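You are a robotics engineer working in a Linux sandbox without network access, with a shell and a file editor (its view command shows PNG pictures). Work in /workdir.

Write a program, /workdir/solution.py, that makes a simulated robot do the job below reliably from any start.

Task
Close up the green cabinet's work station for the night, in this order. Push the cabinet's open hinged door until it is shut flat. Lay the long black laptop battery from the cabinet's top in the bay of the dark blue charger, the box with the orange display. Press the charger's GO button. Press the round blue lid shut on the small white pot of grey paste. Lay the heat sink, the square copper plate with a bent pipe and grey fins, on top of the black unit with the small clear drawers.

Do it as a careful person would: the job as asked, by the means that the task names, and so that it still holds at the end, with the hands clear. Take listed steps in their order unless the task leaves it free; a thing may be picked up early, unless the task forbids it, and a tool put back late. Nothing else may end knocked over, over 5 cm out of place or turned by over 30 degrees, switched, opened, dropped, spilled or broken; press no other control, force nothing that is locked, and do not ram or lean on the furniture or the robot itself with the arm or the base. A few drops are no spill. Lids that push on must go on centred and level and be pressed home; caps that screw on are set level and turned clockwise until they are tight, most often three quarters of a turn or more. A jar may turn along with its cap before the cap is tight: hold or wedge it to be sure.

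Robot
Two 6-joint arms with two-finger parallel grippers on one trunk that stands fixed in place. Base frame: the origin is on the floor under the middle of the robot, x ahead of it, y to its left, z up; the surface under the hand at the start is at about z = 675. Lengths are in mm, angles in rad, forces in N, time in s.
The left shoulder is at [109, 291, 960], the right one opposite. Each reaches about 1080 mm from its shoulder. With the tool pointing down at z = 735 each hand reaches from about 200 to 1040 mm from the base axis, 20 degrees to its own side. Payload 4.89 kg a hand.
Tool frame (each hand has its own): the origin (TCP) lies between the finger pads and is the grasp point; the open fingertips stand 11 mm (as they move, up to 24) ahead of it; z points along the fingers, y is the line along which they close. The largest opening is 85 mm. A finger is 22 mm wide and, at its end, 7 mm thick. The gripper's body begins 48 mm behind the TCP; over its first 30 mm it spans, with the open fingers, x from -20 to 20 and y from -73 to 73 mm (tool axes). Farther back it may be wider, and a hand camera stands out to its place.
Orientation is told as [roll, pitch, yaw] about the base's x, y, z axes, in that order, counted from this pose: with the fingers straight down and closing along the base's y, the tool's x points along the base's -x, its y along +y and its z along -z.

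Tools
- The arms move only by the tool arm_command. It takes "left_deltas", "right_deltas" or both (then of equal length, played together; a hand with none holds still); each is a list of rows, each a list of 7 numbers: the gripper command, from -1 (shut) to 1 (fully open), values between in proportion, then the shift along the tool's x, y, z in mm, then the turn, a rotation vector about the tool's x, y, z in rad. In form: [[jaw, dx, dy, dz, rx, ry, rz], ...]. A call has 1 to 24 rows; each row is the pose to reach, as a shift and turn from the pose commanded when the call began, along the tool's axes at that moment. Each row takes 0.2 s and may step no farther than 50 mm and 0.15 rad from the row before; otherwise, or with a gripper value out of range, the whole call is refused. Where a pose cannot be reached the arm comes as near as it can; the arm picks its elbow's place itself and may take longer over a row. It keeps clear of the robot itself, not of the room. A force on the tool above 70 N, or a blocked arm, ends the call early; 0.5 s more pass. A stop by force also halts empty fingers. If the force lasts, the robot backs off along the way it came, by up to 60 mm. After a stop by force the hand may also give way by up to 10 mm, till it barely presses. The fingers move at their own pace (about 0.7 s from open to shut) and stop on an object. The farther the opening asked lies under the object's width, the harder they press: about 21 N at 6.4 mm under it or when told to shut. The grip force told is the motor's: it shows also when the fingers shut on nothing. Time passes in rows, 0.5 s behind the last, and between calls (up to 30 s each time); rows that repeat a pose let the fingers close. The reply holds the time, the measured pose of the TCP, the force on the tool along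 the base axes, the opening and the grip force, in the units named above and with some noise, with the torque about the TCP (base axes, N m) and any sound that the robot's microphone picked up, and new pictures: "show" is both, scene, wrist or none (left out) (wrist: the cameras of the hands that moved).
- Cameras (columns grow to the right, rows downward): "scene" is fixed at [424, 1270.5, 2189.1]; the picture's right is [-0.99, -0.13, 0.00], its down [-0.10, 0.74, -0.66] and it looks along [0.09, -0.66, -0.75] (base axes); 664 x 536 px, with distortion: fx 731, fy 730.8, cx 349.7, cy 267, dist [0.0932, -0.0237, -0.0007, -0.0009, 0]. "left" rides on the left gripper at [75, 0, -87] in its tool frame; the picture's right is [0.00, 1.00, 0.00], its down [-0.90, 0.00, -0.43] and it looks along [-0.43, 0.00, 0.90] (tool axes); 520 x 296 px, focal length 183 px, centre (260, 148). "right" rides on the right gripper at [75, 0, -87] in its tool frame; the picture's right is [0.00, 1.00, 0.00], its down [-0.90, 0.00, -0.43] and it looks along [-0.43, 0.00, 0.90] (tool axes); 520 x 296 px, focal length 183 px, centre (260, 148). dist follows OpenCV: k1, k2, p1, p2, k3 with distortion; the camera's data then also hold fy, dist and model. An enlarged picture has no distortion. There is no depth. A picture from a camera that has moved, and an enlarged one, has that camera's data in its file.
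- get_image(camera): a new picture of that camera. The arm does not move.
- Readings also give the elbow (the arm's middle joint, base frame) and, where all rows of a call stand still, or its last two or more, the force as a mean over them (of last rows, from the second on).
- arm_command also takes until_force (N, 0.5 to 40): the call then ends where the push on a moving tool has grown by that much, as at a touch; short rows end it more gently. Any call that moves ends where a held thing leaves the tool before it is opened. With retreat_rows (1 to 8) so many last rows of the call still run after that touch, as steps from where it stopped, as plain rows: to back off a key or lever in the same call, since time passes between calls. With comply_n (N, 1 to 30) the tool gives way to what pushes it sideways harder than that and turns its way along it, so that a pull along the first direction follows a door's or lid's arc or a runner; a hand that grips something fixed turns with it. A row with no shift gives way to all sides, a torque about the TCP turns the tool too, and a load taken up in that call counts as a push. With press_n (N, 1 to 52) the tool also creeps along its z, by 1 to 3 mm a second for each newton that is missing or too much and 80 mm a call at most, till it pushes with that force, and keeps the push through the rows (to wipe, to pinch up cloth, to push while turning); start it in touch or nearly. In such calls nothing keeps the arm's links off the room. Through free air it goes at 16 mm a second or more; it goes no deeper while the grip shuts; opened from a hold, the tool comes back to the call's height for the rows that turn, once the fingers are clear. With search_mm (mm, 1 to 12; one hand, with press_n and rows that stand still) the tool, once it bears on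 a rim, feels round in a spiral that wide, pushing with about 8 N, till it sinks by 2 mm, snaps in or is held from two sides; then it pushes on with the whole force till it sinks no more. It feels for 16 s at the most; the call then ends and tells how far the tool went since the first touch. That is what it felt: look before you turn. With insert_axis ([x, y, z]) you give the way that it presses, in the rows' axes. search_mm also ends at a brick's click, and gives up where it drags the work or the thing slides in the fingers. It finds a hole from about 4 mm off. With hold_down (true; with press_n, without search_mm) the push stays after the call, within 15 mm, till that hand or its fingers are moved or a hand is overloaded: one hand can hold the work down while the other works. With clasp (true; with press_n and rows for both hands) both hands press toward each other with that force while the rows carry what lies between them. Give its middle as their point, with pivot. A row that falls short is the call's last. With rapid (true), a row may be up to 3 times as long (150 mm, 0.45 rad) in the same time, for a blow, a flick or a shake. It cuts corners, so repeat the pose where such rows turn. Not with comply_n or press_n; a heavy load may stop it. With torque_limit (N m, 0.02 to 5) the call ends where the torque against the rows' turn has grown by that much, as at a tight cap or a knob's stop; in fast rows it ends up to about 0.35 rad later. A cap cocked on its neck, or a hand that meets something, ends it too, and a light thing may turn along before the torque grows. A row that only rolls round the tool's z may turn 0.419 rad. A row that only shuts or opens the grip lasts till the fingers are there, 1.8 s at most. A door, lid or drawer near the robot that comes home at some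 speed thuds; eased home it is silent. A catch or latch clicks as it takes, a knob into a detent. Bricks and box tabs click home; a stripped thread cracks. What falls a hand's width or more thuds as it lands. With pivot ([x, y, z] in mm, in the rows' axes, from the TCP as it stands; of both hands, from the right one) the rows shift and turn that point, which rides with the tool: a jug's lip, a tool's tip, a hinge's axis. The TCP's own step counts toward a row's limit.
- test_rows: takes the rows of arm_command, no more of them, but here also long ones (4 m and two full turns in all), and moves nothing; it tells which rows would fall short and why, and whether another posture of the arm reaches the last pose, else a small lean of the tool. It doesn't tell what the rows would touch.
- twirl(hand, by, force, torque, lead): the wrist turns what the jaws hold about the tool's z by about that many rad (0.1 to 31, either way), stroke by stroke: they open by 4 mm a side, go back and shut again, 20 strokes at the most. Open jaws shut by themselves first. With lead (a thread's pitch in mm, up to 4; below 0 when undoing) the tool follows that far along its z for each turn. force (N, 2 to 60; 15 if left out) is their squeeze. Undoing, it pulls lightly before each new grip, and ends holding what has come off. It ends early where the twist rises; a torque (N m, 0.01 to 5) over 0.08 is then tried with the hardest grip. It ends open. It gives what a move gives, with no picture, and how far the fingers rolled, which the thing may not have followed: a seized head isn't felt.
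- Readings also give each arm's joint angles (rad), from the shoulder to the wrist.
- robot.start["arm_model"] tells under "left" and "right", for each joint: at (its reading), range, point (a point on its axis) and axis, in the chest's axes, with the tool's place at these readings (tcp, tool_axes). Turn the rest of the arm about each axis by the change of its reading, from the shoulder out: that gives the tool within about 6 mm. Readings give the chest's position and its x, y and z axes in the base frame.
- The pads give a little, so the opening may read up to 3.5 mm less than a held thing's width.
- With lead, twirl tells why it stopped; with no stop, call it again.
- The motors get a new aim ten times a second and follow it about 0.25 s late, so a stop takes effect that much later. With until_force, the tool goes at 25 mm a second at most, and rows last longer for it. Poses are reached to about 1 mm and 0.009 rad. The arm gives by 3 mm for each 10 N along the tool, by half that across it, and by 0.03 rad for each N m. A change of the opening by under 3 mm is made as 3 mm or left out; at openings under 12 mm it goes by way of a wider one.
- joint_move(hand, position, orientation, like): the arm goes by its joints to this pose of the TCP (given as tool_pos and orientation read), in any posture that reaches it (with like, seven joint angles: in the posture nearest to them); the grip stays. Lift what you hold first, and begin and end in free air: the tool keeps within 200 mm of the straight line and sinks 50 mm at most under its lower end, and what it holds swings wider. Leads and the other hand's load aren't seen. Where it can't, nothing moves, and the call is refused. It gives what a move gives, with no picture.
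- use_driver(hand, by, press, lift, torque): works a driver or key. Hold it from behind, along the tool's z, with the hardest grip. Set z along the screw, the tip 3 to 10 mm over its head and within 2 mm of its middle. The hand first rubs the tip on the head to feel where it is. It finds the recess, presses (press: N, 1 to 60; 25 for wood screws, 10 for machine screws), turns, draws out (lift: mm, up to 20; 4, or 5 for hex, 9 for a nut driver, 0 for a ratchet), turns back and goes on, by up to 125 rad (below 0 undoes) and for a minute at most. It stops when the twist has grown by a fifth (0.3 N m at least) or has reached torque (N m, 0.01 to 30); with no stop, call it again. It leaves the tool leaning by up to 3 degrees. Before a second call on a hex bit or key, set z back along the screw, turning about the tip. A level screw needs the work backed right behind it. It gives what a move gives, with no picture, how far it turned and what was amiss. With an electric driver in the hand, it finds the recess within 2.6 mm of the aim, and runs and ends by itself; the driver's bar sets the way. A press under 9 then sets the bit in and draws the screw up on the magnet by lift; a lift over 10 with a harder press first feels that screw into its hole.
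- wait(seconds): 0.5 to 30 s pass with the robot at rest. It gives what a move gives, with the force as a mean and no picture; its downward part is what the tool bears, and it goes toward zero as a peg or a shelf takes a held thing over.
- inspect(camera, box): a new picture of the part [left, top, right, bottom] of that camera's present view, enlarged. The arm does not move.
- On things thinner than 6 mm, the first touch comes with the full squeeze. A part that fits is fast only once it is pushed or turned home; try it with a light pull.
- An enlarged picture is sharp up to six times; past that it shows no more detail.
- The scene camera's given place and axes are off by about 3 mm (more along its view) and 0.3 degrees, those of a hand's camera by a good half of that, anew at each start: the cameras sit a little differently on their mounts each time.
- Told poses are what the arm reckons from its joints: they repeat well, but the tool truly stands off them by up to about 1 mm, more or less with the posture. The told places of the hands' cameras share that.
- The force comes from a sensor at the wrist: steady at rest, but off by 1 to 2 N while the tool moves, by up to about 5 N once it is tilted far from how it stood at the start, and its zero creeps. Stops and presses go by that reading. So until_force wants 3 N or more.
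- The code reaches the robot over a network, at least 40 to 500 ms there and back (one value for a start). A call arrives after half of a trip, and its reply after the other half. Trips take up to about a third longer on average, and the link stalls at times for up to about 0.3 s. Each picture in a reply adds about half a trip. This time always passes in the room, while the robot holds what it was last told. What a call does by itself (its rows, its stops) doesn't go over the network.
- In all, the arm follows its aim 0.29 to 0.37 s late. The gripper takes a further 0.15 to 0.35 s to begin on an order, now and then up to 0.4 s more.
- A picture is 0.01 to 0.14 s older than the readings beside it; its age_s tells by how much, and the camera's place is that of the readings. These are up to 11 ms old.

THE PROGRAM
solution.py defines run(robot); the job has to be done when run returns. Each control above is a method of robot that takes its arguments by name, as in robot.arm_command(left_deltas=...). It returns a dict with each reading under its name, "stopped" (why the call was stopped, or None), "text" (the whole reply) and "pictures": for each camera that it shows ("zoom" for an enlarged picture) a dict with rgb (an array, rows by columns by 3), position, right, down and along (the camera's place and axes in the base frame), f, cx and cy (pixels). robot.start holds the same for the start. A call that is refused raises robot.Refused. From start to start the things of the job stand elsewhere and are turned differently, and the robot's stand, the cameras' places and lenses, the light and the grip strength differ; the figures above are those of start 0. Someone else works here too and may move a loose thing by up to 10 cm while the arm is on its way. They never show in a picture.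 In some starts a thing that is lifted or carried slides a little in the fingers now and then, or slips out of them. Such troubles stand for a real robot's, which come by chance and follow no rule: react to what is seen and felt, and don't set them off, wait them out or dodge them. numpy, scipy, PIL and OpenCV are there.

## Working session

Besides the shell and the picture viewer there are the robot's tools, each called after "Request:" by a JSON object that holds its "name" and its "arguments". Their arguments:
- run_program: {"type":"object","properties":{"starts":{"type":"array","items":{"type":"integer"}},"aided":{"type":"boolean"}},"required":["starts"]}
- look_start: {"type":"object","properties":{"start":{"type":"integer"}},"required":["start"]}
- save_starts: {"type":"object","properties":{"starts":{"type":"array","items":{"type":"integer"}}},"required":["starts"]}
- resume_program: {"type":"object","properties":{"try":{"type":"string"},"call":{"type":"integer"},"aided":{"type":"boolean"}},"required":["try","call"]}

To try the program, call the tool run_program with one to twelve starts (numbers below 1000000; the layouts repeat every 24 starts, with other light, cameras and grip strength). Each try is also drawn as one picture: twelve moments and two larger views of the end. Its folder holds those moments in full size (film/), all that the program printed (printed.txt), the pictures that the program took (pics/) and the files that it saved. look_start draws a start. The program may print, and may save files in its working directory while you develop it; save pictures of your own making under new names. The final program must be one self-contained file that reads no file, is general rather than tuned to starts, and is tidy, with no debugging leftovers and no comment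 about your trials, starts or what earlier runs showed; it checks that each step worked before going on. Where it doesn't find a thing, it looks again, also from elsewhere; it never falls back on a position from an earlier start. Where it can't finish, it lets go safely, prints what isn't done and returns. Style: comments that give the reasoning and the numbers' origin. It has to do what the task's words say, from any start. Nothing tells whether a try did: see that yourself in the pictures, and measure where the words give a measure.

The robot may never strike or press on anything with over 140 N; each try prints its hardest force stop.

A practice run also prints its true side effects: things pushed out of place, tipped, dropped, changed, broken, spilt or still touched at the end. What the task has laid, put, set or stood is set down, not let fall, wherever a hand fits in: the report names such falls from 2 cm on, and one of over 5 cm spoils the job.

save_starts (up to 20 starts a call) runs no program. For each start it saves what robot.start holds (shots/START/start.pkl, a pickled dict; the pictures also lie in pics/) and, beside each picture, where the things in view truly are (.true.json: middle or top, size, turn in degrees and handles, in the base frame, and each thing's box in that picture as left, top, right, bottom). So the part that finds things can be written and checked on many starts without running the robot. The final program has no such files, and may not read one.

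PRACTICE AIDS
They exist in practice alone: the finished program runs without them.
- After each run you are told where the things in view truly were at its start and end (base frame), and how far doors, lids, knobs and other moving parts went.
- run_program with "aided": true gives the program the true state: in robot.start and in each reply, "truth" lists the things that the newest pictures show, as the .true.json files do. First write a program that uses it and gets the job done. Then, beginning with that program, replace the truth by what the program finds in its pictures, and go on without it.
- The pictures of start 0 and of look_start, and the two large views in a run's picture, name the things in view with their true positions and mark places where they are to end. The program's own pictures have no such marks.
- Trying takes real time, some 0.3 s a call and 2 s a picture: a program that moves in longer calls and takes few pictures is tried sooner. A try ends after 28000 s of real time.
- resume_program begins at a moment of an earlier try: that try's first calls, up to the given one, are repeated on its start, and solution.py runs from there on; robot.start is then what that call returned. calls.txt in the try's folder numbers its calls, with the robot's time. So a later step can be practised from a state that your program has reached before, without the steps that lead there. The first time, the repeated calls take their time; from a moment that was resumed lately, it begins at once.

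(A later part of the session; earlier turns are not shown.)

View /workdir/dev/m0.png

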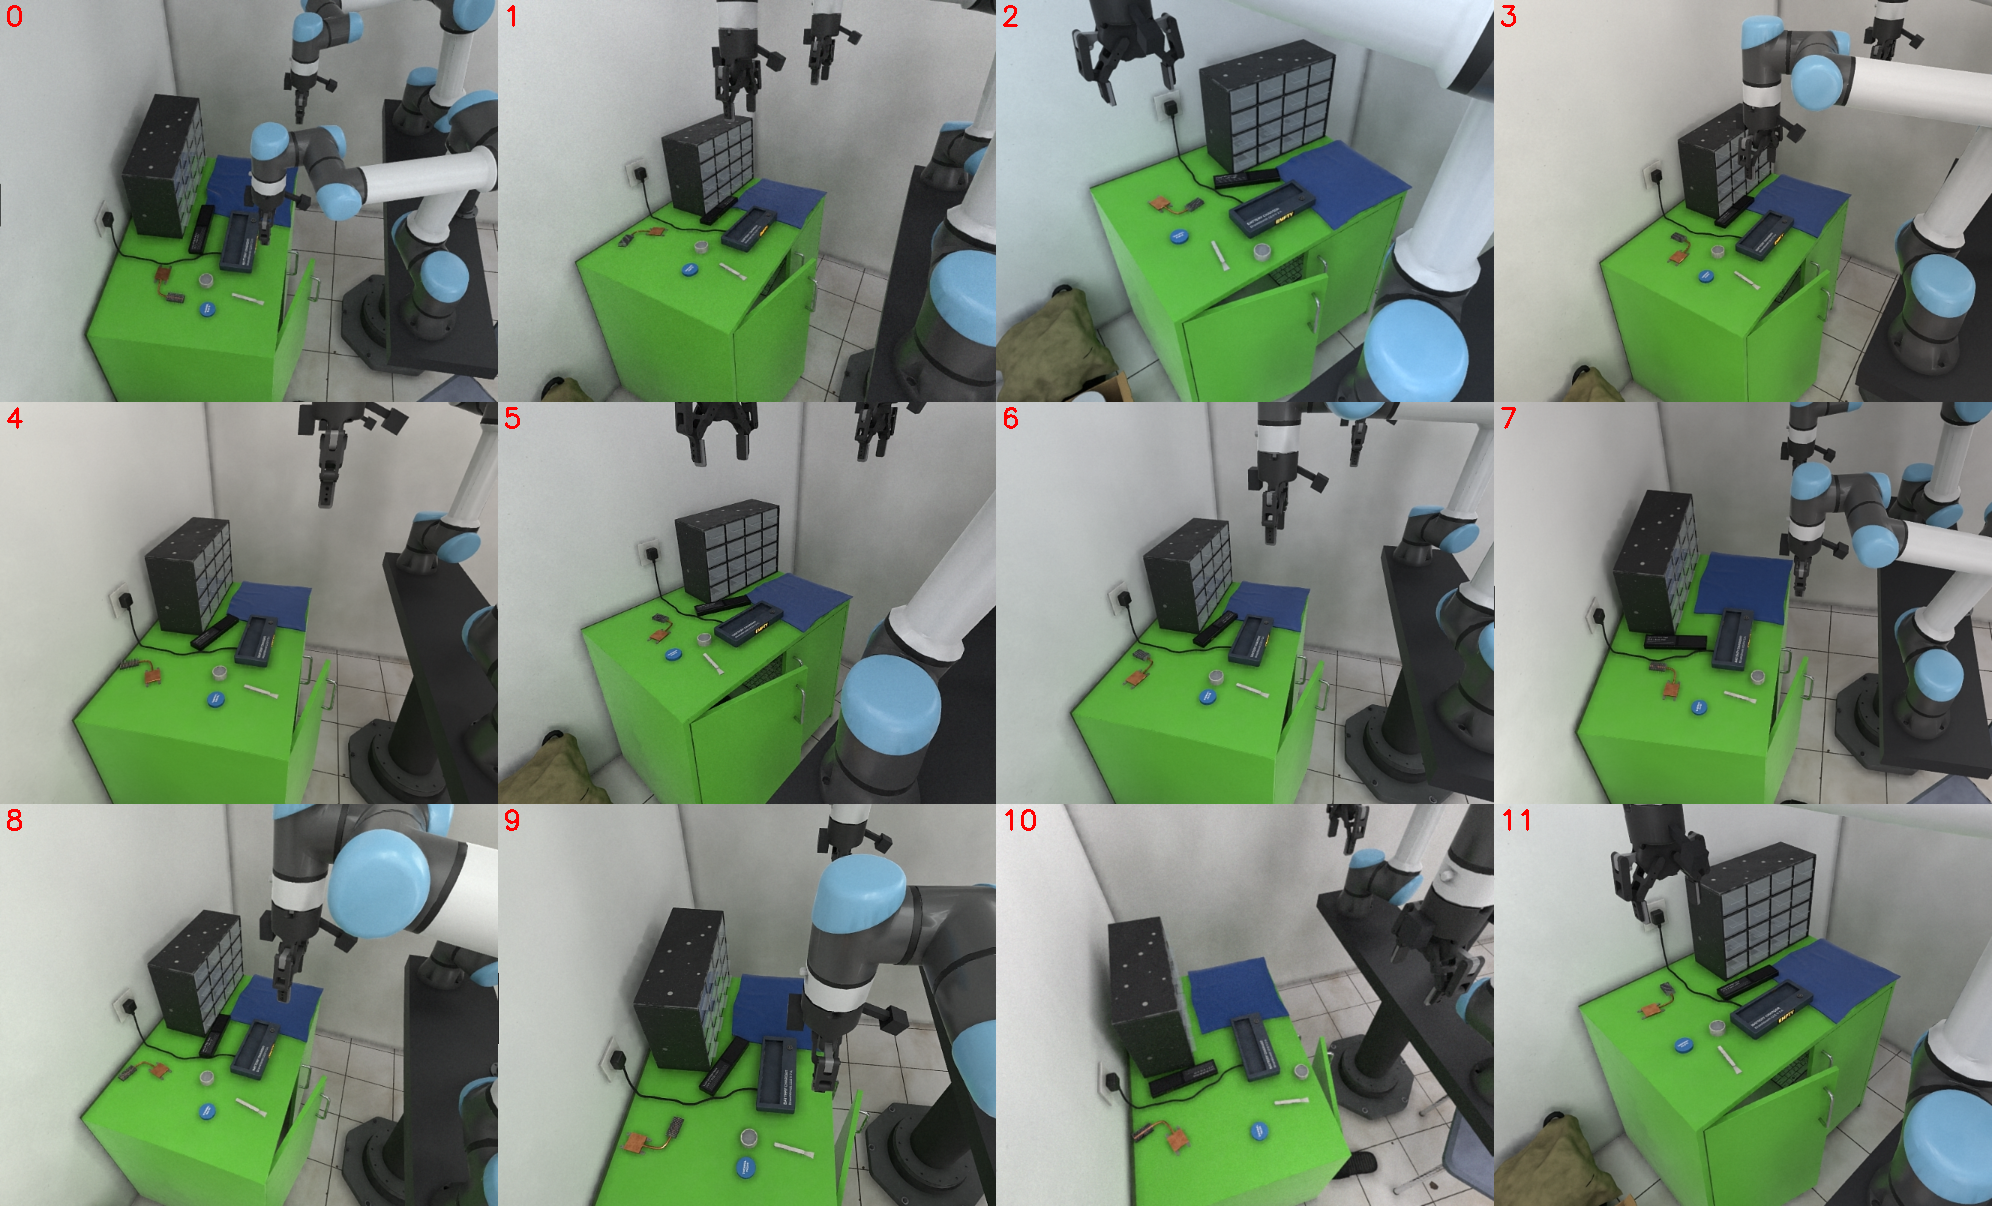

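View /workdir/dev/m1.png

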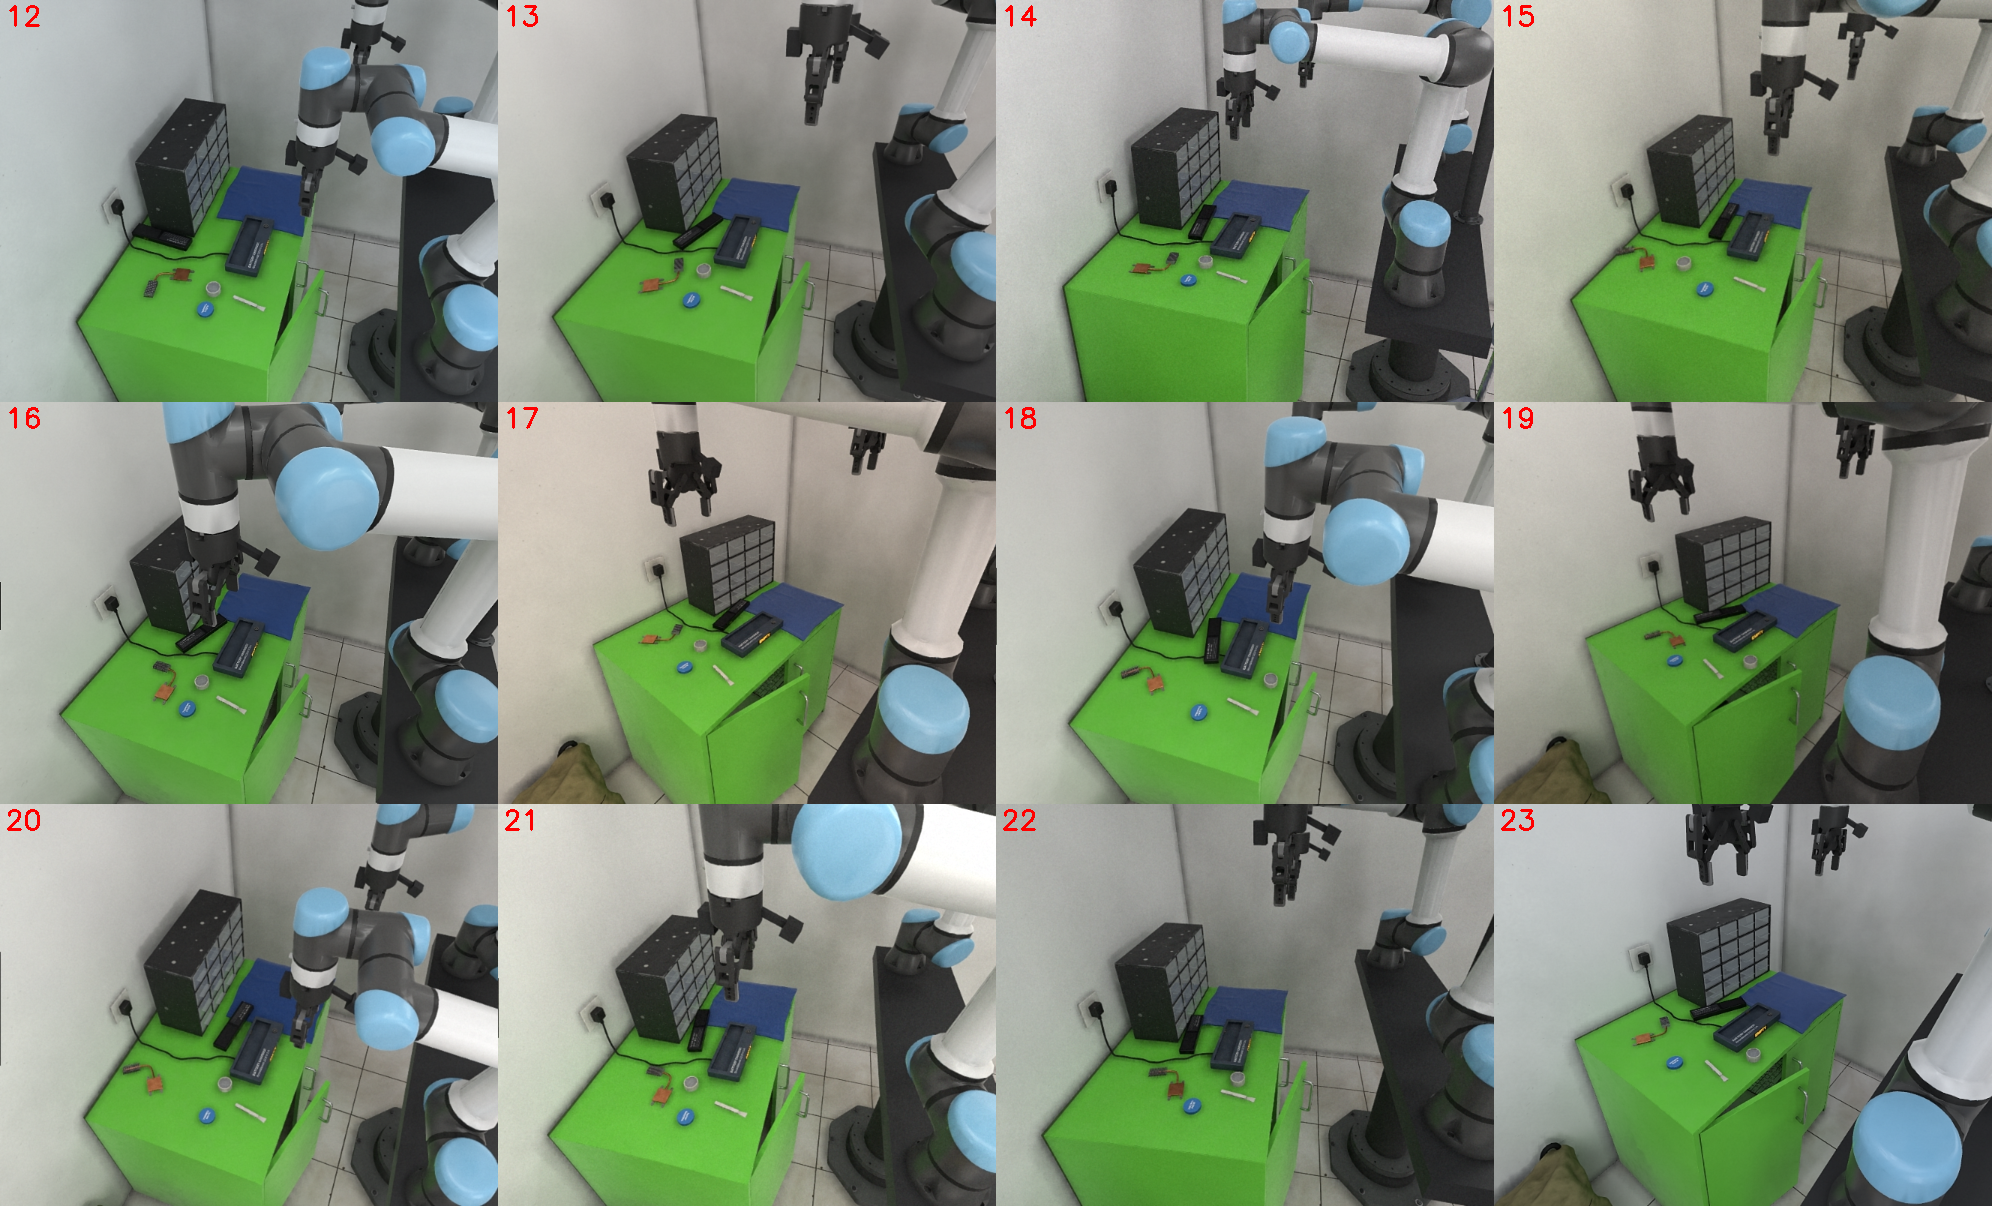

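```bash
cd /workdir; cat > dev/base.py <<'E'
import numpy as np, cv2, pickle, math
from scipy.spatial.transform import Rotation as Rot
R0 = np.diag([-1.0, 1.0, -1.0])
def rpy2R(o): return Rot.from_euler('xyz', o).as_matrix() @ R0
def Rz(a): return Rot.from_rotvec([0,0,a]).as_matrix()
def Ry(a): return Rot.from_rotvec([0,a,0]).as_matrix()
def Rx(a): return Rot.from_rotvec([a,0,0]).as_matrix()
class H:
    def __init__(s, robot, hand='left'):
        s.r=robot; s.h=hand; s.last=robot.start; s.jaw=1.0; s.n=0; s.log=[]
    @property
    def p(s): return np.array(s.last[s.h+'_tool_pos'],float)
    @property
    def R(s): return rpy2R(s.last[s.h+'_orientation'])
    def go(s,p,R=None,jaw=None,step=45,rstep=0.14,hold=0,**kw):
        if jaw is not None: s.jaw=jaw
        R=s.R if R is None else R
        p=np.array(p,float)
        while True:
            d=s.R.T@(p-s.p); w=Rot.from_matrix(s.R.T@R).as_rotvec()
            n=max(1,math.ceil(np.linalg.norm(d)/step),math.ceil(np.linalg.norm(w)/rstep))
            m=min(n,24-hold)
            rows=[[s.jaw]+list(map(float,d*k/n))+list(map(float,w*k/n)) for k in range(1,m+1)]
            rows+= [rows[-1]]*hold
            s.last=s.r.arm_command(**{s.h+'_deltas':rows},**kw)
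            if m==n or s.last['stopped']: break
        return s.last
    def st(s,tag=''):
        l=s.last
        print(tag,'t',l['time'],'p',l[s.h+'_tool_pos'],'o',l[s.h+'_orientation'],'F',l[s.h+'_contact_force'],'M',l[s.h+'_moment'],'w',l[s.h+'_width'],'g',l[s.h+'_gripper_force'],'stop',l['stopped'])
    def pic(s,name,cam=None,box=None):
        cam=cam or s.h
        r=s.r.get_image(camera=cam) if box is None else s.r.inspect(camera=cam,box=[int(b) for b in box])
        p=list(r['pictures'].values())[0]
        p=dict(p); p['tool']=(s.p,s.R); p['truth']=r.get('truth')
        pickle.dump(p,open(name+'.pkl','wb'))
        cv2.imwrite(name+'.png',p['rgb'][...,::-1])
        return p
def truth(r,name):
    for t in r['truth'] if isinstance(r['truth'],list) else r['truth']['things']:
        if name in t['name']: return t
E
cat > dev/e1.py <<'E'
def run(robot):
    h=H(robot)
    print(robot.start['truth'])
    dy=truth(robot.start,'bay')['top'][1]-150
    def top(name,x,y,zc,yaw=0,box=(180,14,340,116),jaw=None):
        # camera above (x,y) with tool vertical
        R=Rz(yaw)@R0
        p=np.array([x,y,zc])-R@np.array([75,0,-87.])
        h.go(p,R,jaw); h.st(name)
        h.pic(name+'_w'); q=h.pic(name,box=box); print({k:(v.shape if k=='rgb' else v) for k,v in q.items() if k not in('truth','tool')})
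    top('chg',640,150+dy,1000,box=(160,10,360,124))
    print(h.last['text']); print(list(h.last.keys()))
    top('pot',710,370+dy,900,box=(180,14,340,116))
    top('hs',830,339+dy,900)
    top('door',430,330+dy,1000,box=(100,0,420,180))
    h.pic('sc1','scene',(150,200,420,440))
    r=robot.test_rows(left_deltas=[[1,-600,0,0,0,0,0]]); print(r['text']); print(r.keys())
E
cat dev/base.py dev/e1.py > solution.py
```

```text
(no output)
```

Request:
{"name": "run_program", "arguments": {"starts": [0], "aided": true}}

```text
start 0: the program ran to its end; ended at 10 s after 14 calls; force stops 0; side effects: none; picture: runs/003_start0/film.png
truly, at the start (base frame, mm): green cabinet left door middle [436.0, 343.0, 341.0], turned to 15.0 degrees (shut 0.0, open 100.0); high-capacity spare battery middle [780.0, 115.0, 689.0], turned -91.0 degrees; battery charger bay top [655.0, 150.0, 693.0], turned -90.0 degrees; charge button middle [606.0, 70.0, 707.0], slid to -0.0 (shut 0.0, open 2.0); thermal paste pot middle [724.0, 321.0, 685.0], turned -137.0 degrees; copper heat sink middle [836.0, 339.0, 680.0], turned 88.0 degrees; small parts cabinet top top [920.0, -40.0, 975.0], turned -90.0 degrees
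truly, at the end (base frame, mm): green cabinet left door middle [436.0, 343.0, 341.0], turned to 15.0 degrees (shut 0.0, open 100.0); high-capacity spare battery middle [780.0, 115.0, 689.0], turned -91.0 degrees; battery charger bay top [655.0, 150.0, 693.0], turned -90.0 degrees; charge button middle [606.0, 70.0, 707.0], slid to -0.0 (shut 0.0, open 2.0); thermal paste pot middle [724.0, 321.0, 685.0], turned -137.0 degrees; copper heat sink middle [836.0, 339.0, 680.0], turned 88.0 degrees; small parts cabinet top top [920.0, -40.0, 975.0], turned -90.0 degrees; plastic paste spreader middle [583.0, 364.0, 678.0], turned -10.0 degrees; battery charger middle [638.0, 150.0, 690.0], turned -90.0 degrees; paste pot lid middle [700.0, 420.0, 680.0], turned -90.0 degrees
truly, parts that move: green cabinet left door turns from 0 (shut) to 100 (open) degrees: 15 at the start, 15 to 15 on the way, 15 at the end; charge button slides from 0 (shut) to 2 (open) mm: -0 at the start, -0 to -0 on the way, -0 at the end; top left small parts cabinet drawer slides from 0 (shut) to 125 (open) mm: 0 at the start, 0 to 0 on the way, 0 at the end; second left small parts cabinet drawer slides from 0 (shut) to 125 (open) mm: 0 at the start, 0 to 0 on the way, 0 at the end; top second small parts cabinet drawer slides from 0 (shut) to 125 (open) mm: 0 at the start, 0 to 0 on the way, 0 at the end; third left small parts cabinet drawer slides from 0 (shut) to 125 (open) mm: 0 at the start, 0 to 0 on the way, 0 at the end; second second small parts cabinet drawer slides from 0 (shut) to 125 (open) mm: 0 at the start, 0 to 0 on the way, 0 at the end; third second small parts cabinet drawer slides from 0 (shut) to 125 (open) mm: 0 at the start, 0 to 0 on the way, 0 at the end
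n: [0.003, 0.004, 0.0]
left_contact_force: [0.0, -0.1, 0.1]
left_moment: [0.03, 0.0, 0.0]
left_width: 85.2
left_gripper_force: 0.1
left_joint angles: [0.202, 0.592, 0.0, 1.393, 1.981, 1.573, 0.201]
left_elbow: [290.9, 366.1, 1312.9]
right_tool_pos: [473.8, -22.5, 1135.0]
right_orientation: [0.0, 0.0, 0.0]
right_contact_force: [-0.2, 0.0, -0.2]
right_moment: [0.0, -0.03, 0.0]
right_width: 85.2
right_gripper_force: 0.1
right_joint angles: [0.531, 0.155, 0.0, 1.422, 1.578, 1.571, 0.531]
right_elbow: [113.3, -381.2, 1380.1]
left joints allow a turn about the tool's z of: [3.142, -2.793]
chest position: [0.2, 0.0, 959.9]
chest axes: [[1.0, -0.0001, 0.0], [0.0001, 1.0, 0.0], [0.0, 0.0, 1.0]]
['stopped', 'text', 'time', 'left_tool_pos', 'left_orientation', 'left_contact_force', 'left_moment', 'left_width', 'left_gripper_force', 'left_joint angles', 'left_elbow', 'right_tool_pos', 'right_orientation', 'right_contact_force', 'right_moment', 'right_width', 'right_gripper_force', 'right_joint angles', 'right_elbow', "left joints allow a turn about the tool's z of", 'chest position', 'chest axes', 'truth', 'pictures']
pot t 4.8 p [785.6, 370.0, 812.8] o [-0.006, -0.004, -0.002] F [-0.3, -0.3, 0.3] M [0.06, -0.03, -0.02] w 85.2 g 0.0 stop None
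{'position': array([711.5, 370.1, 899.9]), 'right': array([-5.0e-04,  1.0e+00, -3.7e-03]), 'down': array([0.9016, 0.002 , 0.4327]), 'along': array([ 0.4327, -0.003 , -0.9016]), 'f': 531.5, 'cx': 260.0, 'cy': 388.9, 'age_s': 0.05, 'rgb': (296, 520, 3)}
hs t 6.2 p [905.1, 338.8, 812.6] o [0.0, 0.003, 0.0] F [0.1, -0.3, 0.0] M [0.03, 0.02, -0.01] w 85.2 g 0.1 stop None
{'position': array([831.9, 338.7, 899.9]), 'right': array([-3.0e-04,  1.0e+00, -1.3e-03]), 'down': array([9.043e-01, 8.000e-04, 4.268e-01]), 'along': array([ 0.4268, -0.001 , -0.9043]), 'f': 531.5, 'cx': 260.0, 'cy': 388.9, 'age_s': 0.048, 'rgb': (296, 520, 3)}
door t 9.9 p [505.6, 329.1, 912.2] o [0.005, 0.0, 0.0] F [0.0, -0.1, 0.3] M [0.0, 0.0, -0.01] w 85.2 g 0.1 stop None
{'position': array([432. , 328.4, 999.6]), 'right': array([-0.0013,  1.    ,  0.0052]), 'down': array([ 0.903 , -0.0011,  0.4297]), 'along': array([ 0.4297,  0.0052, -0.903 ]), 'f': 297.6, 'cx': 260.0, 'cy': 240.5, 'age_s': 0.033, 'rgb': (296, 520, 3)}
left hand would fall short: row 1 (row 1: joint 3 at its end (1 is at the shoulder); short by 146.0 mm and 0.0 rad; no clear posture reaches the last pose from here)
dict_keys(['stopped', 'text', 'left hand would fall short', 'truth', 'pictures'])
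```

```bash
cd /workdir; ls runs/003_start0 runs/003_start0/pics | head -60 | tr '\n' ' '; cat runs/003_start0/calls.txt | cut -c1-150 | head -5; cat > dev/mont.py <<'E'
import sys,cv2,numpy as np
out,cols,sc=sys.argv[1],int(sys.argv[2]),float(sys.argv[3])
ims=[cv2.imread(f) for f in sys.argv[4:]]
h=max(i.shape[0] for i in ims); w=max(i.shape[1] for i in ims)
ims=[cv2.copyMakeBorder(i,0,h-i.shape[0],0,w-i.shape[1],0) for i in ims]
while len(ims)%cols: ims.append(np.zeros_like(ims[0]))
M=np.vstack([np.hstack(ims[r:r+cols]) for r in range(0,len(ims),cols)])
cv2.imwrite(out,cv2.resize(M,None,fx=sc,fy=sc,interpolation=cv2.INTER_CUBIC if sc>1 else cv2.INTER_AREA))
E
D=$(dirname $(find runs/003_start0 -name chg.png)); echo $D; python3 dev/mont.py dev/m.png 2 1.6 $D/chg.png $D/pot.png $D/hs.png $D/door.png
```

```text
runs/003_start0: calls.txt chg.pkl chg.png chg_w.pkl chg_w.png door.pkl door.png door_w.pkl door_w.png film film.png hs.pkl hs.png hs_w.pkl hs_w.png pics pot.pkl pot.png pot_w.pkl pot_w.png printed.txt sc1.pkl sc1.png solution.py  runs/003_start0/pics: 000_left.json 000_left.png 000_right.json 000_right.png 000_scene.json 000_scene.png 002_left.json 002_left.png 003_zoom.json 003_zoom.png 005_left.json 005_left.png 006_zoom.json 006_zoom.png 009_left.json 009_left.png 010_zoom.json 010_zoom.png 012_left.json 012_left.png 013_zoom.json 013_zoom.png 014_zoom.json 014_zoom.png 1 2.7 s arm_command
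2 2.7 s get_image
3 2.8 s inspect
4 4.8 s arm_command
5 4.8 s get_image
runs/003_start0
```

View /workdir/dev/m.png

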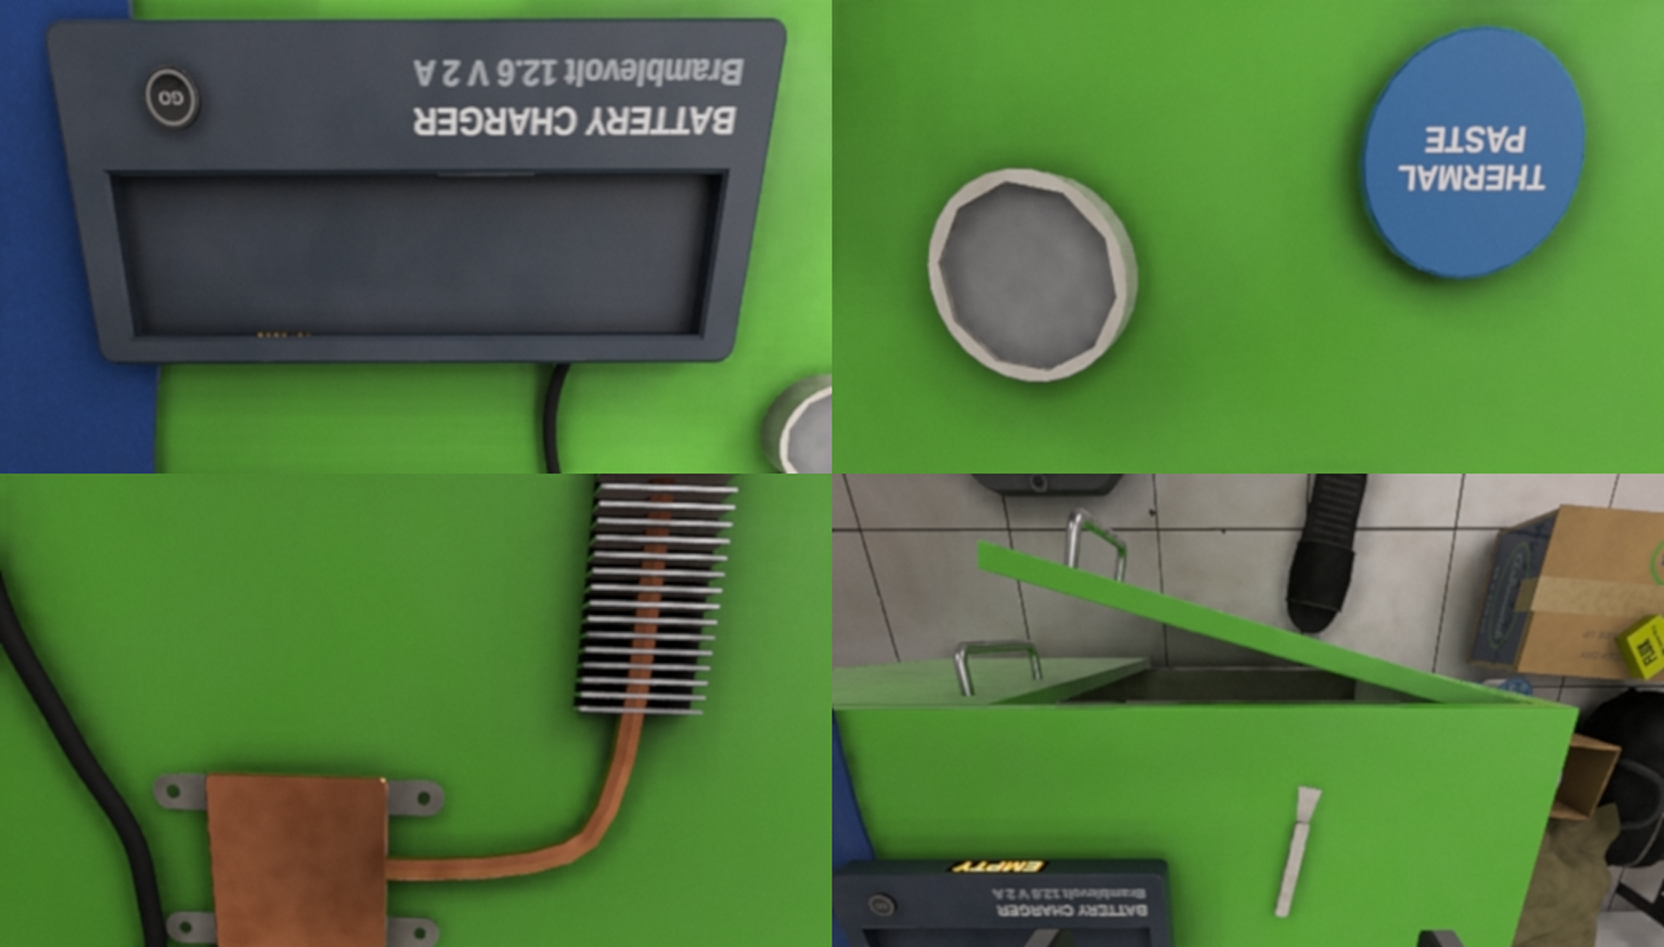

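```bash
cd /workdir; head -c 1500 runs/003_start0/printed.txt; cat > dev/vis.py <<'E'
import numpy as np, cv2, pickle
def project(c,P):
    d=np.asarray(P,float)-c['position']
    z=d@c['along']; x=d@c['right']/z; y=d@c['down']/z
    if c.get('dist') is not None:
        k1,k2,p1,p2,k3=c['dist']; r2=x*x+y*y; g=1+k1*r2+k2*r2*r2+k3*r2**3
        x,y=x*g+2*p1*x*y+p2*(r2+2*x*x), y*g+p1*(r2+2*y*y)+2*p2*x*y
    return np.stack([c['cx']+c['f']*x, c['cy']+c.get('fy',c['f'])*y],-1)
def ortho(c,z,x0,x1,y0,y1,res,grid=0):
    xs=np.arange(x0,x1,res); ys=np.arange(y0,y1,res)
    X,Y=np.meshgrid(xs,ys,indexing='ij')
    uv=project(c,np.stack([X,Y,np.full_like(X,z)],-1)).astype(np.float32)
    im=cv2.remap(c['rgb'],uv[...,0]-.5,uv[...,1]-.5,cv2.INTER_CUBIC)[...,::-1].copy()
    if grid:
        for x in range(int(np.ceil(x0/grid)*grid),int(x1),grid):
            r=int(round((x-x0)/res)); im[r,::4]=(0,255,255); cv2.putText(im,str(x),(0,r),0,.35,(0,255,255))
        for y in range(int(np.ceil(y0/grid)*grid),int(y1),grid):
            r=int(round((y-y0)/res)); im[::4,r]=(0,255,255); cv2.putText(im,str(y),(r,10),0,.35,(0,255,255))
    return im
def L(f): return pickle.load(open(f,'rb'))
E
python3 -c "
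import sys; sys.path.insert(0,'dev')
from vis import *
D='runs/003_start0/'
a=ortho(L(D+'chg.pkl'),705,570,710,20,290,0.3,20)
b=ortho(L(D+'sc1.pkl'),675,440,1080,-300,600,1,50)
cv2.imwrite('dev/m.png',np.vstack([a,b]))
"
```

```text
[{'name': 'green cabinet left door', 'centre': [436.0, 343.0, 341.0], 'handles': [[357.0, 211.0, 530.0]], 'moves': 'turns', 'axis': [0.0, 0.0, -1.0], 'pivot': [477.0, 527.0, 0.0], 'now': 15.0, 'shut_open': [0.0, 100.0]}, {'name': 'high-capacity spare battery', 'centre': [780.0, 115.0, 689.0], 'size': [208.0, 50.0, 19.0], 'yaw': -91.0, 'tilt': 8, 'foot_top_z': [675.0, 702.0]}, {'name': 'battery charger bay', 'top': [655.0, 150.0, 693.0], 'size': [212.0, 54.0], 'yaw': -90.0}, {'name': 'charge button', 'centre': [606.0, 70.0, 707.0], 'handles': [[606.0, 70.0, 709.0]], 'moves': 'slides', 'axis': [0.0, 0.0, -1.0], 'now': -0.0, 'shut_open': [0.0, 2.0]}, {'name': 'thermal paste pot', 'centre': [724.0, 321.0, 685.0], 'size': [44.0, 44.0, 20.0], 'yaw': -137.0, 'tilt': 0, 'foot_top_z': [675.0, 695.0]}, {'name': 'copper heat sink', 'centre': [836.0, 339.0, 680.0], 'size': [130.0, 115.0, 12.0], 'yaw': 88.0, 'tilt': 0, 'foot_top_z': [674.0, 686.0]}, {'name': 'small parts cabinet top', 'top': [920.0, -40.0, 975.0], 'size': [388.0, 148.0], 'yaw': -90.0}]
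chg t 2.7 p [714.3, 149.9, 913.0] o [0.003, 0.004, 0.0] F [0.0, -0.1, 0.1] M [0.03, 0.0, 0.0] w 85.2 g 0.1 stop None
{'position': array([ 640.9,  149.6, 1000.6]), 'right': array([-7.0e-04,  1.0e+00,  1.2e-03]), 'down': array([9.037e-01, 1.000e-04, 4.282e-01]), 'along': array([ 0.4282,  0.0014, -0.9037]), 'f': 475.6, 'cx': 260.0, 'cy': 358.3, 'age_s': 0.026, 'rgb': (296, 520, 3)}
time: 2.7
left_tool_pos: [714.3, 149.9, 913.0]
left_orientatio
```

View /workdir/dev/m.png

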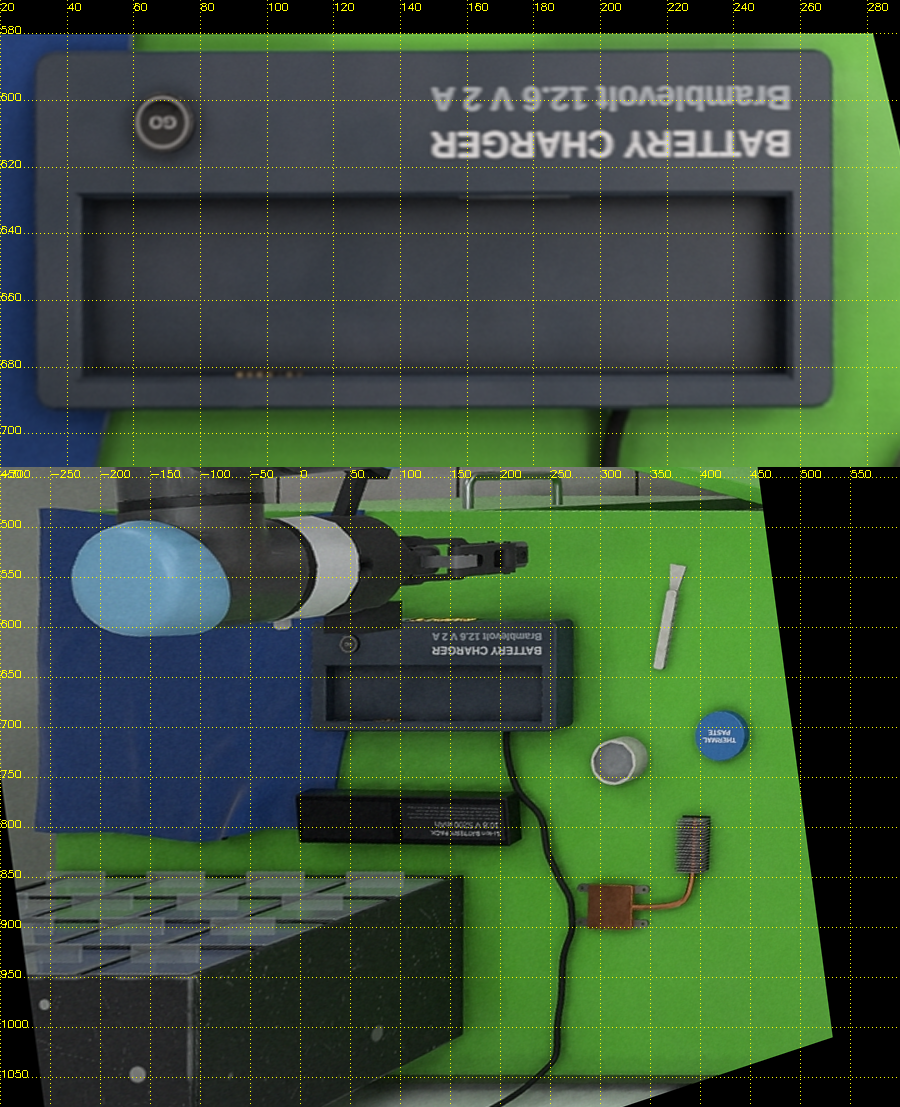

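```bash
cd /workdir; cat > dev/e2.py <<'E'
def run(robot):
    h=H(robot)
    dy=truth(robot.start,'bay')['top'][1]-150
    sc=robot.start['pictures']['scene']
    def sbox(P,half):
        u,v=project(sc,P); return (u-half*1.24,v-half,u+half*1.24,v+half)
    def cambox(P,half):
        r=robot.get_image(camera='left'); c=r['pictures']['left']
        u,v=project(c,P); return (max(0,u-half*1.75),max(0,v-half),min(520,u+half*1.75),min(296,v+half))
    # gripper seen from the side by the right hand camera
    h.go([560,300,1000],R0,1)
    g=H(robot,'right'); 
    Rr=Rz(np.pi/2)@Ry(-np.radians(64.5))@R0
    g.go([560,-120,1135],Rz(np.pi/2)@R0); g.go([560,-60,1100],Rr); g.st('right')
    h.last=g.last
    p=h.pic('g0','right',(110,40,410,210))
    h.go([560,300,1000],Rz(-np.pi/2)@R0,0.4,hold=3); h.st('g1'); h.pic('g1','right',(110,40,410,210))
    h.go([560,300,1000],Rz(-np.pi/2)@R0,-1,hold=5); h.st('g2'); h.pic('g2','right',(110,40,410,210))
    g.last=h.last; g.go([560,-120,1135],Rz(np.pi/2)@R0); g.go([400,-300,1135],R0); h.last=g.last
    h.go([560,300,1000],R0,1)
    # tip heights
    for w in (85,70,60,50,44,30,0):
        h.go([600,470+dy,712],Rz(np.pi/2)@R0,w/42.5-1,hold=4)
        h.go([600,470+dy,680],None,until_force=4,step=4); h.st('tip %d'%w)
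        h.go([600,470+dy,715])
    h.go([600,470+dy,800],R0,1)
    # lid, pot side view
    R=Ry(-np.radians(40))@R0
    h.go([600,420+dy,740],R); h.pic('lid',box=cambox([700,420+dy,680],30))
    h.go([620,320+dy,760],R); h.pic('pot',box=cambox([724,321+dy,685],30))
    h.go([730,340+dy,770],R); h.pic('hs',box=cambox([836,339+dy,680],55))
    h.go([680,115+dy,800],Ry(-np.radians(20))@R0); h.pic('bat1',box=cambox([780,115+dy,690],65))
    h.go([770,115+dy,900],R0); h.pic('bat2',box=cambox([780,115+dy,690],52))
    h.go([760,200+dy,860],Rz(-np.pi/2)@R0); h.pic('bat3',box=cambox([800,115+dy,690],70))
E
cat dev/base.py dev/vis.py dev/e2.py > solution.py
```

```text
(no output)
```

Request:
{"name": "run_program", "arguments": {"starts": [0], "aided": true}}

```text
start 0: the program ran to its end; ended at 70 s after 51 calls; force stops 0; side effects: none; picture: runs/004_start0/film.png
truly, at the start (base frame, mm): green cabinet left door middle [436.0, 343.0, 341.0], turned to 15.0 degrees (shut 0.0, open 100.0); high-capacity spare battery middle [780.0, 115.0, 689.0], turned -91.0 degrees; battery charger bay top [655.0, 150.0, 693.0], turned -90.0 degrees; charge button middle [606.0, 70.0, 707.0], slid to -0.0 (shut 0.0, open 2.0); thermal paste pot middle [724.0, 321.0, 685.0], turned -137.0 degrees; copper heat sink middle [836.0, 339.0, 680.0], turned 88.0 degrees; small parts cabinet top top [920.0, -40.0, 975.0], turned -90.0 degrees
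truly, at the end (base frame, mm): green cabinet left door middle [436.0, 343.0, 341.0], turned to 15.0 degrees (shut 0.0, open 100.0); high-capacity spare battery middle [780.0, 115.0, 689.0], turned -91.0 degrees; battery charger bay top [655.0, 150.0, 693.0], turned -90.0 degrees; charge button middle [606.0, 70.0, 707.0], slid to -0.0 (shut 0.0, open 2.0); thermal paste pot middle [724.0, 321.0, 685.0], turned -137.0 degrees; copper heat sink middle [836.0, 339.0, 680.0], turned 88.0 degrees; small parts cabinet top top [920.0, -40.0, 975.0], turned -90.0 degrees; second left small parts cabinet drawer middle [915.0, 105.0, 850.0], slid to 0.0 (shut 0.0, open 125.0); top left small parts cabinet drawer middle [915.0, 105.0, 923.0], slid to 0.0 (shut 0.0, open 125.0); third left small parts cabinet drawer middle [915.0, 105.0, 777.0], slid to 0.0 (shut 0.0, open 125.0); battery charger middle [638.0, 150.0, 690.0], turned -90.0 degrees; battery charger cord middle [909.0, 246.0, 703.0]; bottom left small parts cabinet drawer middle [915.0, 105.0, 704.0], slid to 0.0 (shut 0.0, open 125.0); second second small parts cabinet drawer middle [915.0, 8.0, 850.0], slid to 0.0 (shut 0.0, open 125.0); third second small parts cabinet drawer middle [915.0, 8.0, 777.0], slid to 0.0 (shut 0.0, open 125.0); battery charger plug middle [1044.0, 250.0, 860.0], turned -90.0 degrees
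truly, parts that move: green cabinet left door turns from 0 (shut) to 100 (open) degrees: 15 at the start, 15 to 15 on the way, 15 at the end; charge button slides from 0 (shut) to 2 (open) mm: -0 at the start, -0 to -0 on the way, -0 at the end; top left small parts cabinet drawer slides from 0 (shut) to 125 (open) mm: 0 at the start, 0 to 0 on the way, 0 at the end; second left small parts cabinet drawer slides from 0 (shut) to 125 (open) mm: 0 at the start, 0 to 0 on the way, 0 at the end; top third small parts cabinet drawer slides from 0 (shut) to 125 (open) mm: 0 at the start, 0 to 0 on the way, 0 at the end; top right small parts cabinet drawer slides from 0 (shut) to 125 (open) mm: 0 at the start, 0 to 0 on the way, 0 at the end; top second small parts cabinet drawer slides from 0 (shut) to 125 (open) mm: 0 at the start, 0 to 0 on the way, 0 at the end; bottom left small parts cabinet drawer slides from 0 (shut) to 125 (open) mm: 0 at the start, 0 to 0 on the way, 0 at the end
right t 7.2 p [560.4, -60.1, 1100.2] o [-0.01, -1.122, 1.579] F [2.0, -0.4, 1.0] M [-0.16, 0.08, 0.28] w 85.2 g 0.1 stop None
g1 t 11.0 p [559.8, 299.8, 1000.2] o [-0.002, 0.0, -1.569] F [0.0, 0.1, 0.2] M [-0.01, 0.04, 0.02] w 59.2 g 0.0 stop None
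g2 t 13.0 p [560.6, 300.8, 999.9] o [-0.002, -0.002, -1.567] F [0.0, 0.0, 0.3] M [0.0, 0.01, -0.01] w 0.0 g 17.4 stop None
tip 85 t 28.0 p [599.7, 470.1, 685.8] o [-0.002, 0.0, 1.571] F [0.5, -0.4, 1.6] M [0.05, 0.09, 0.0] w 85.2 g 0.1 stop stopped in row 9 (left hand): the force on the tool changed by as much as was asked; the commanded pose now lies on the row's line, as far along as the tool got
tip 70 t 32.7 p [600.4, 469.8, 691.0] o [-0.002, 0.0, 1.573] F [0.3, 0.0, 0.9] M [0.0, 0.01, 0.02] w 70.4 g 0.1 stop stopped in row 8 (left hand): the force on the tool changed by as much as was asked; the commanded pose now lies on the row's line, as far along as the tool got
tip 60 t 37.3 p [600.2, 470.8, 693.6] o [0.0, 0.0, 1.573] F [0.4, -0.4, 0.8] M [0.03, 0.01, 0.01] w 60.4 g 0.0 stop stopped in row 7 (left hand): the force on the tool changed by as much as was asked; the commanded pose now lies on the row's line, as far along as the tool got
tip 50 t 41.7 p [600.2, 470.2, 695.9] o [0.0, 0.0, 1.564] F [0.3, 0.1, 1.0] M [-0.04, -0.01, 0.0] w 50.4 g 0.1 stop stopped in row 6 (left hand): the force on the tool changed by as much as was asked; the commanded pose now lies on the row's line, as far along as the tool got
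tip 44 t 46.1 p [599.9, 470.0, 696.9] o [0.0, 0.0, 1.573] F [0.1, 0.4, 0.6] M [-0.06, 0.04, 0.0] w 44.4 g 0.0 stop stopped in row 6 (left hand): the force on the tool changed by as much as was asked; the commanded pose now lies on the row's line, as far along as the tool got
tip 30 t 50.3 p [599.4, 469.9, 698.3] o [0.0, 0.0, 1.573] F [0.1, 0.2, 1.1] M [-0.01, 0.03, 0.0] w 30.4 g 0.2 stop stopped in row 6 (left hand): the force on the tool changed by as much as was asked; the commanded pose now lies on the row's line, as far along as the tool got
tip 0 t 54.5 p [599.3, 469.9, 699.0] o [0.0, 0.0, 1.573] F [0.6, 0.0, 0.6] M [0.02, 0.08, 0.01] w 0.0 g 16.9 stop stopped in row 5 (left hand): the force on the tool changed by as much as was asked; the commanded pose now lies on the row's line, as far along as the tool got
```

```bash
cd /workdir; D=runs/004_start0; python3 dev/mont.py dev/m.png 3 1.1 $D/g0.png $D/g1.png $D/g2.png $D/lid.png $D/pot.png $D/hs.png $D/bat1.png $D/bat2.png $D/bat3.png
```

```text
(no output)
```

View /workdir/dev/m.png

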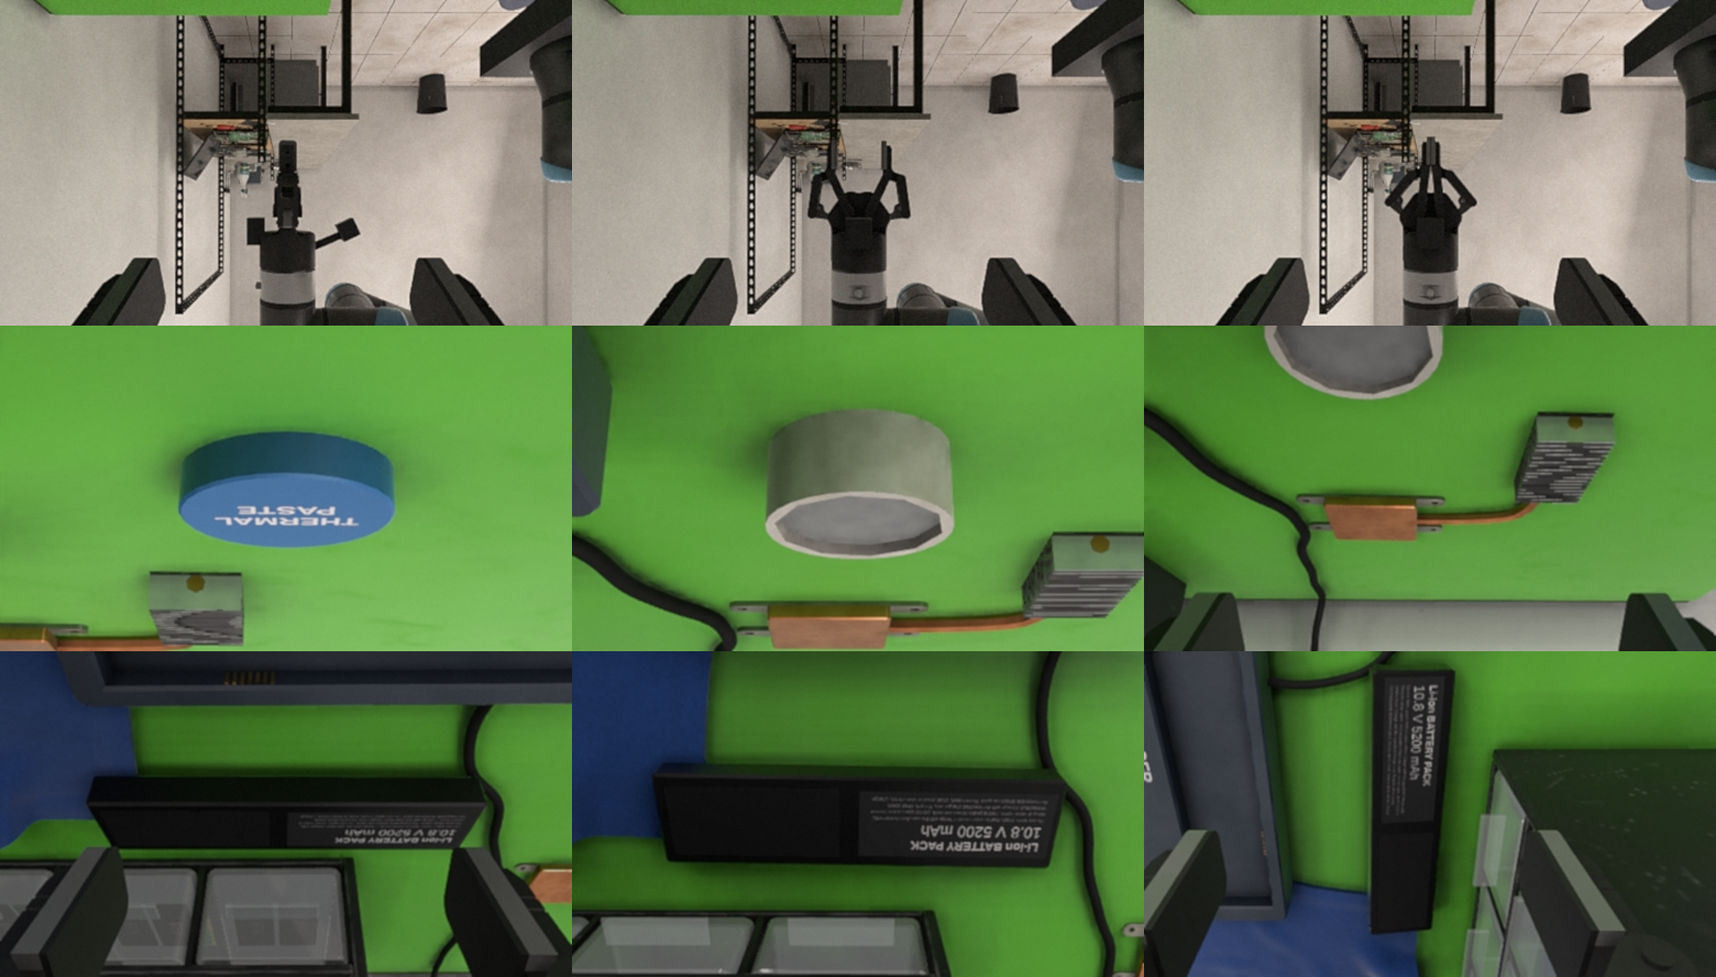

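```bash
cd /workdir; python3 -c "
import sys; sys.path.insert(0,'dev')
from vis import *
D='runs/004_start0/'
out=[]
for n in ['g0','g1','g2']:
    c=L(D+n+'.pkl'); res=.5
    xs=np.arange(-110,110,res); zs=np.arange(260,-40,-res)
    Z,X=np.meshgrid(zs,xs,indexing='ij')
    uv=project(c,np.stack([X+560,np.full_like(X,300),Z+1000],-1)).astype(np.float32)
    im=cv2.remap(c['rgb'],uv[...,0]-.5,uv[...,1]-.5,cv2.INTER_CUBIC)[...,::-1].copy()
    im=(255*(im/255.)**.6).astype(np.uint8)
    for z in range(-20,260,20):
        r=int((260-z)/res); im[r,::4]=(0,0,255); cv2.putText(im,str(z),(0,r),0,.35,(0,0,255))
    for x in range(-100,110,20):
        r=int((x+110)/res); im[::4,r]=(0,0,255); cv2.putText(im,str(x),(r,10),0,.35,(0,0,255))
    out.append(im)
cv2.imwrite('dev/m.png',np.hstack(out))
"
```

```text
(no output)
```

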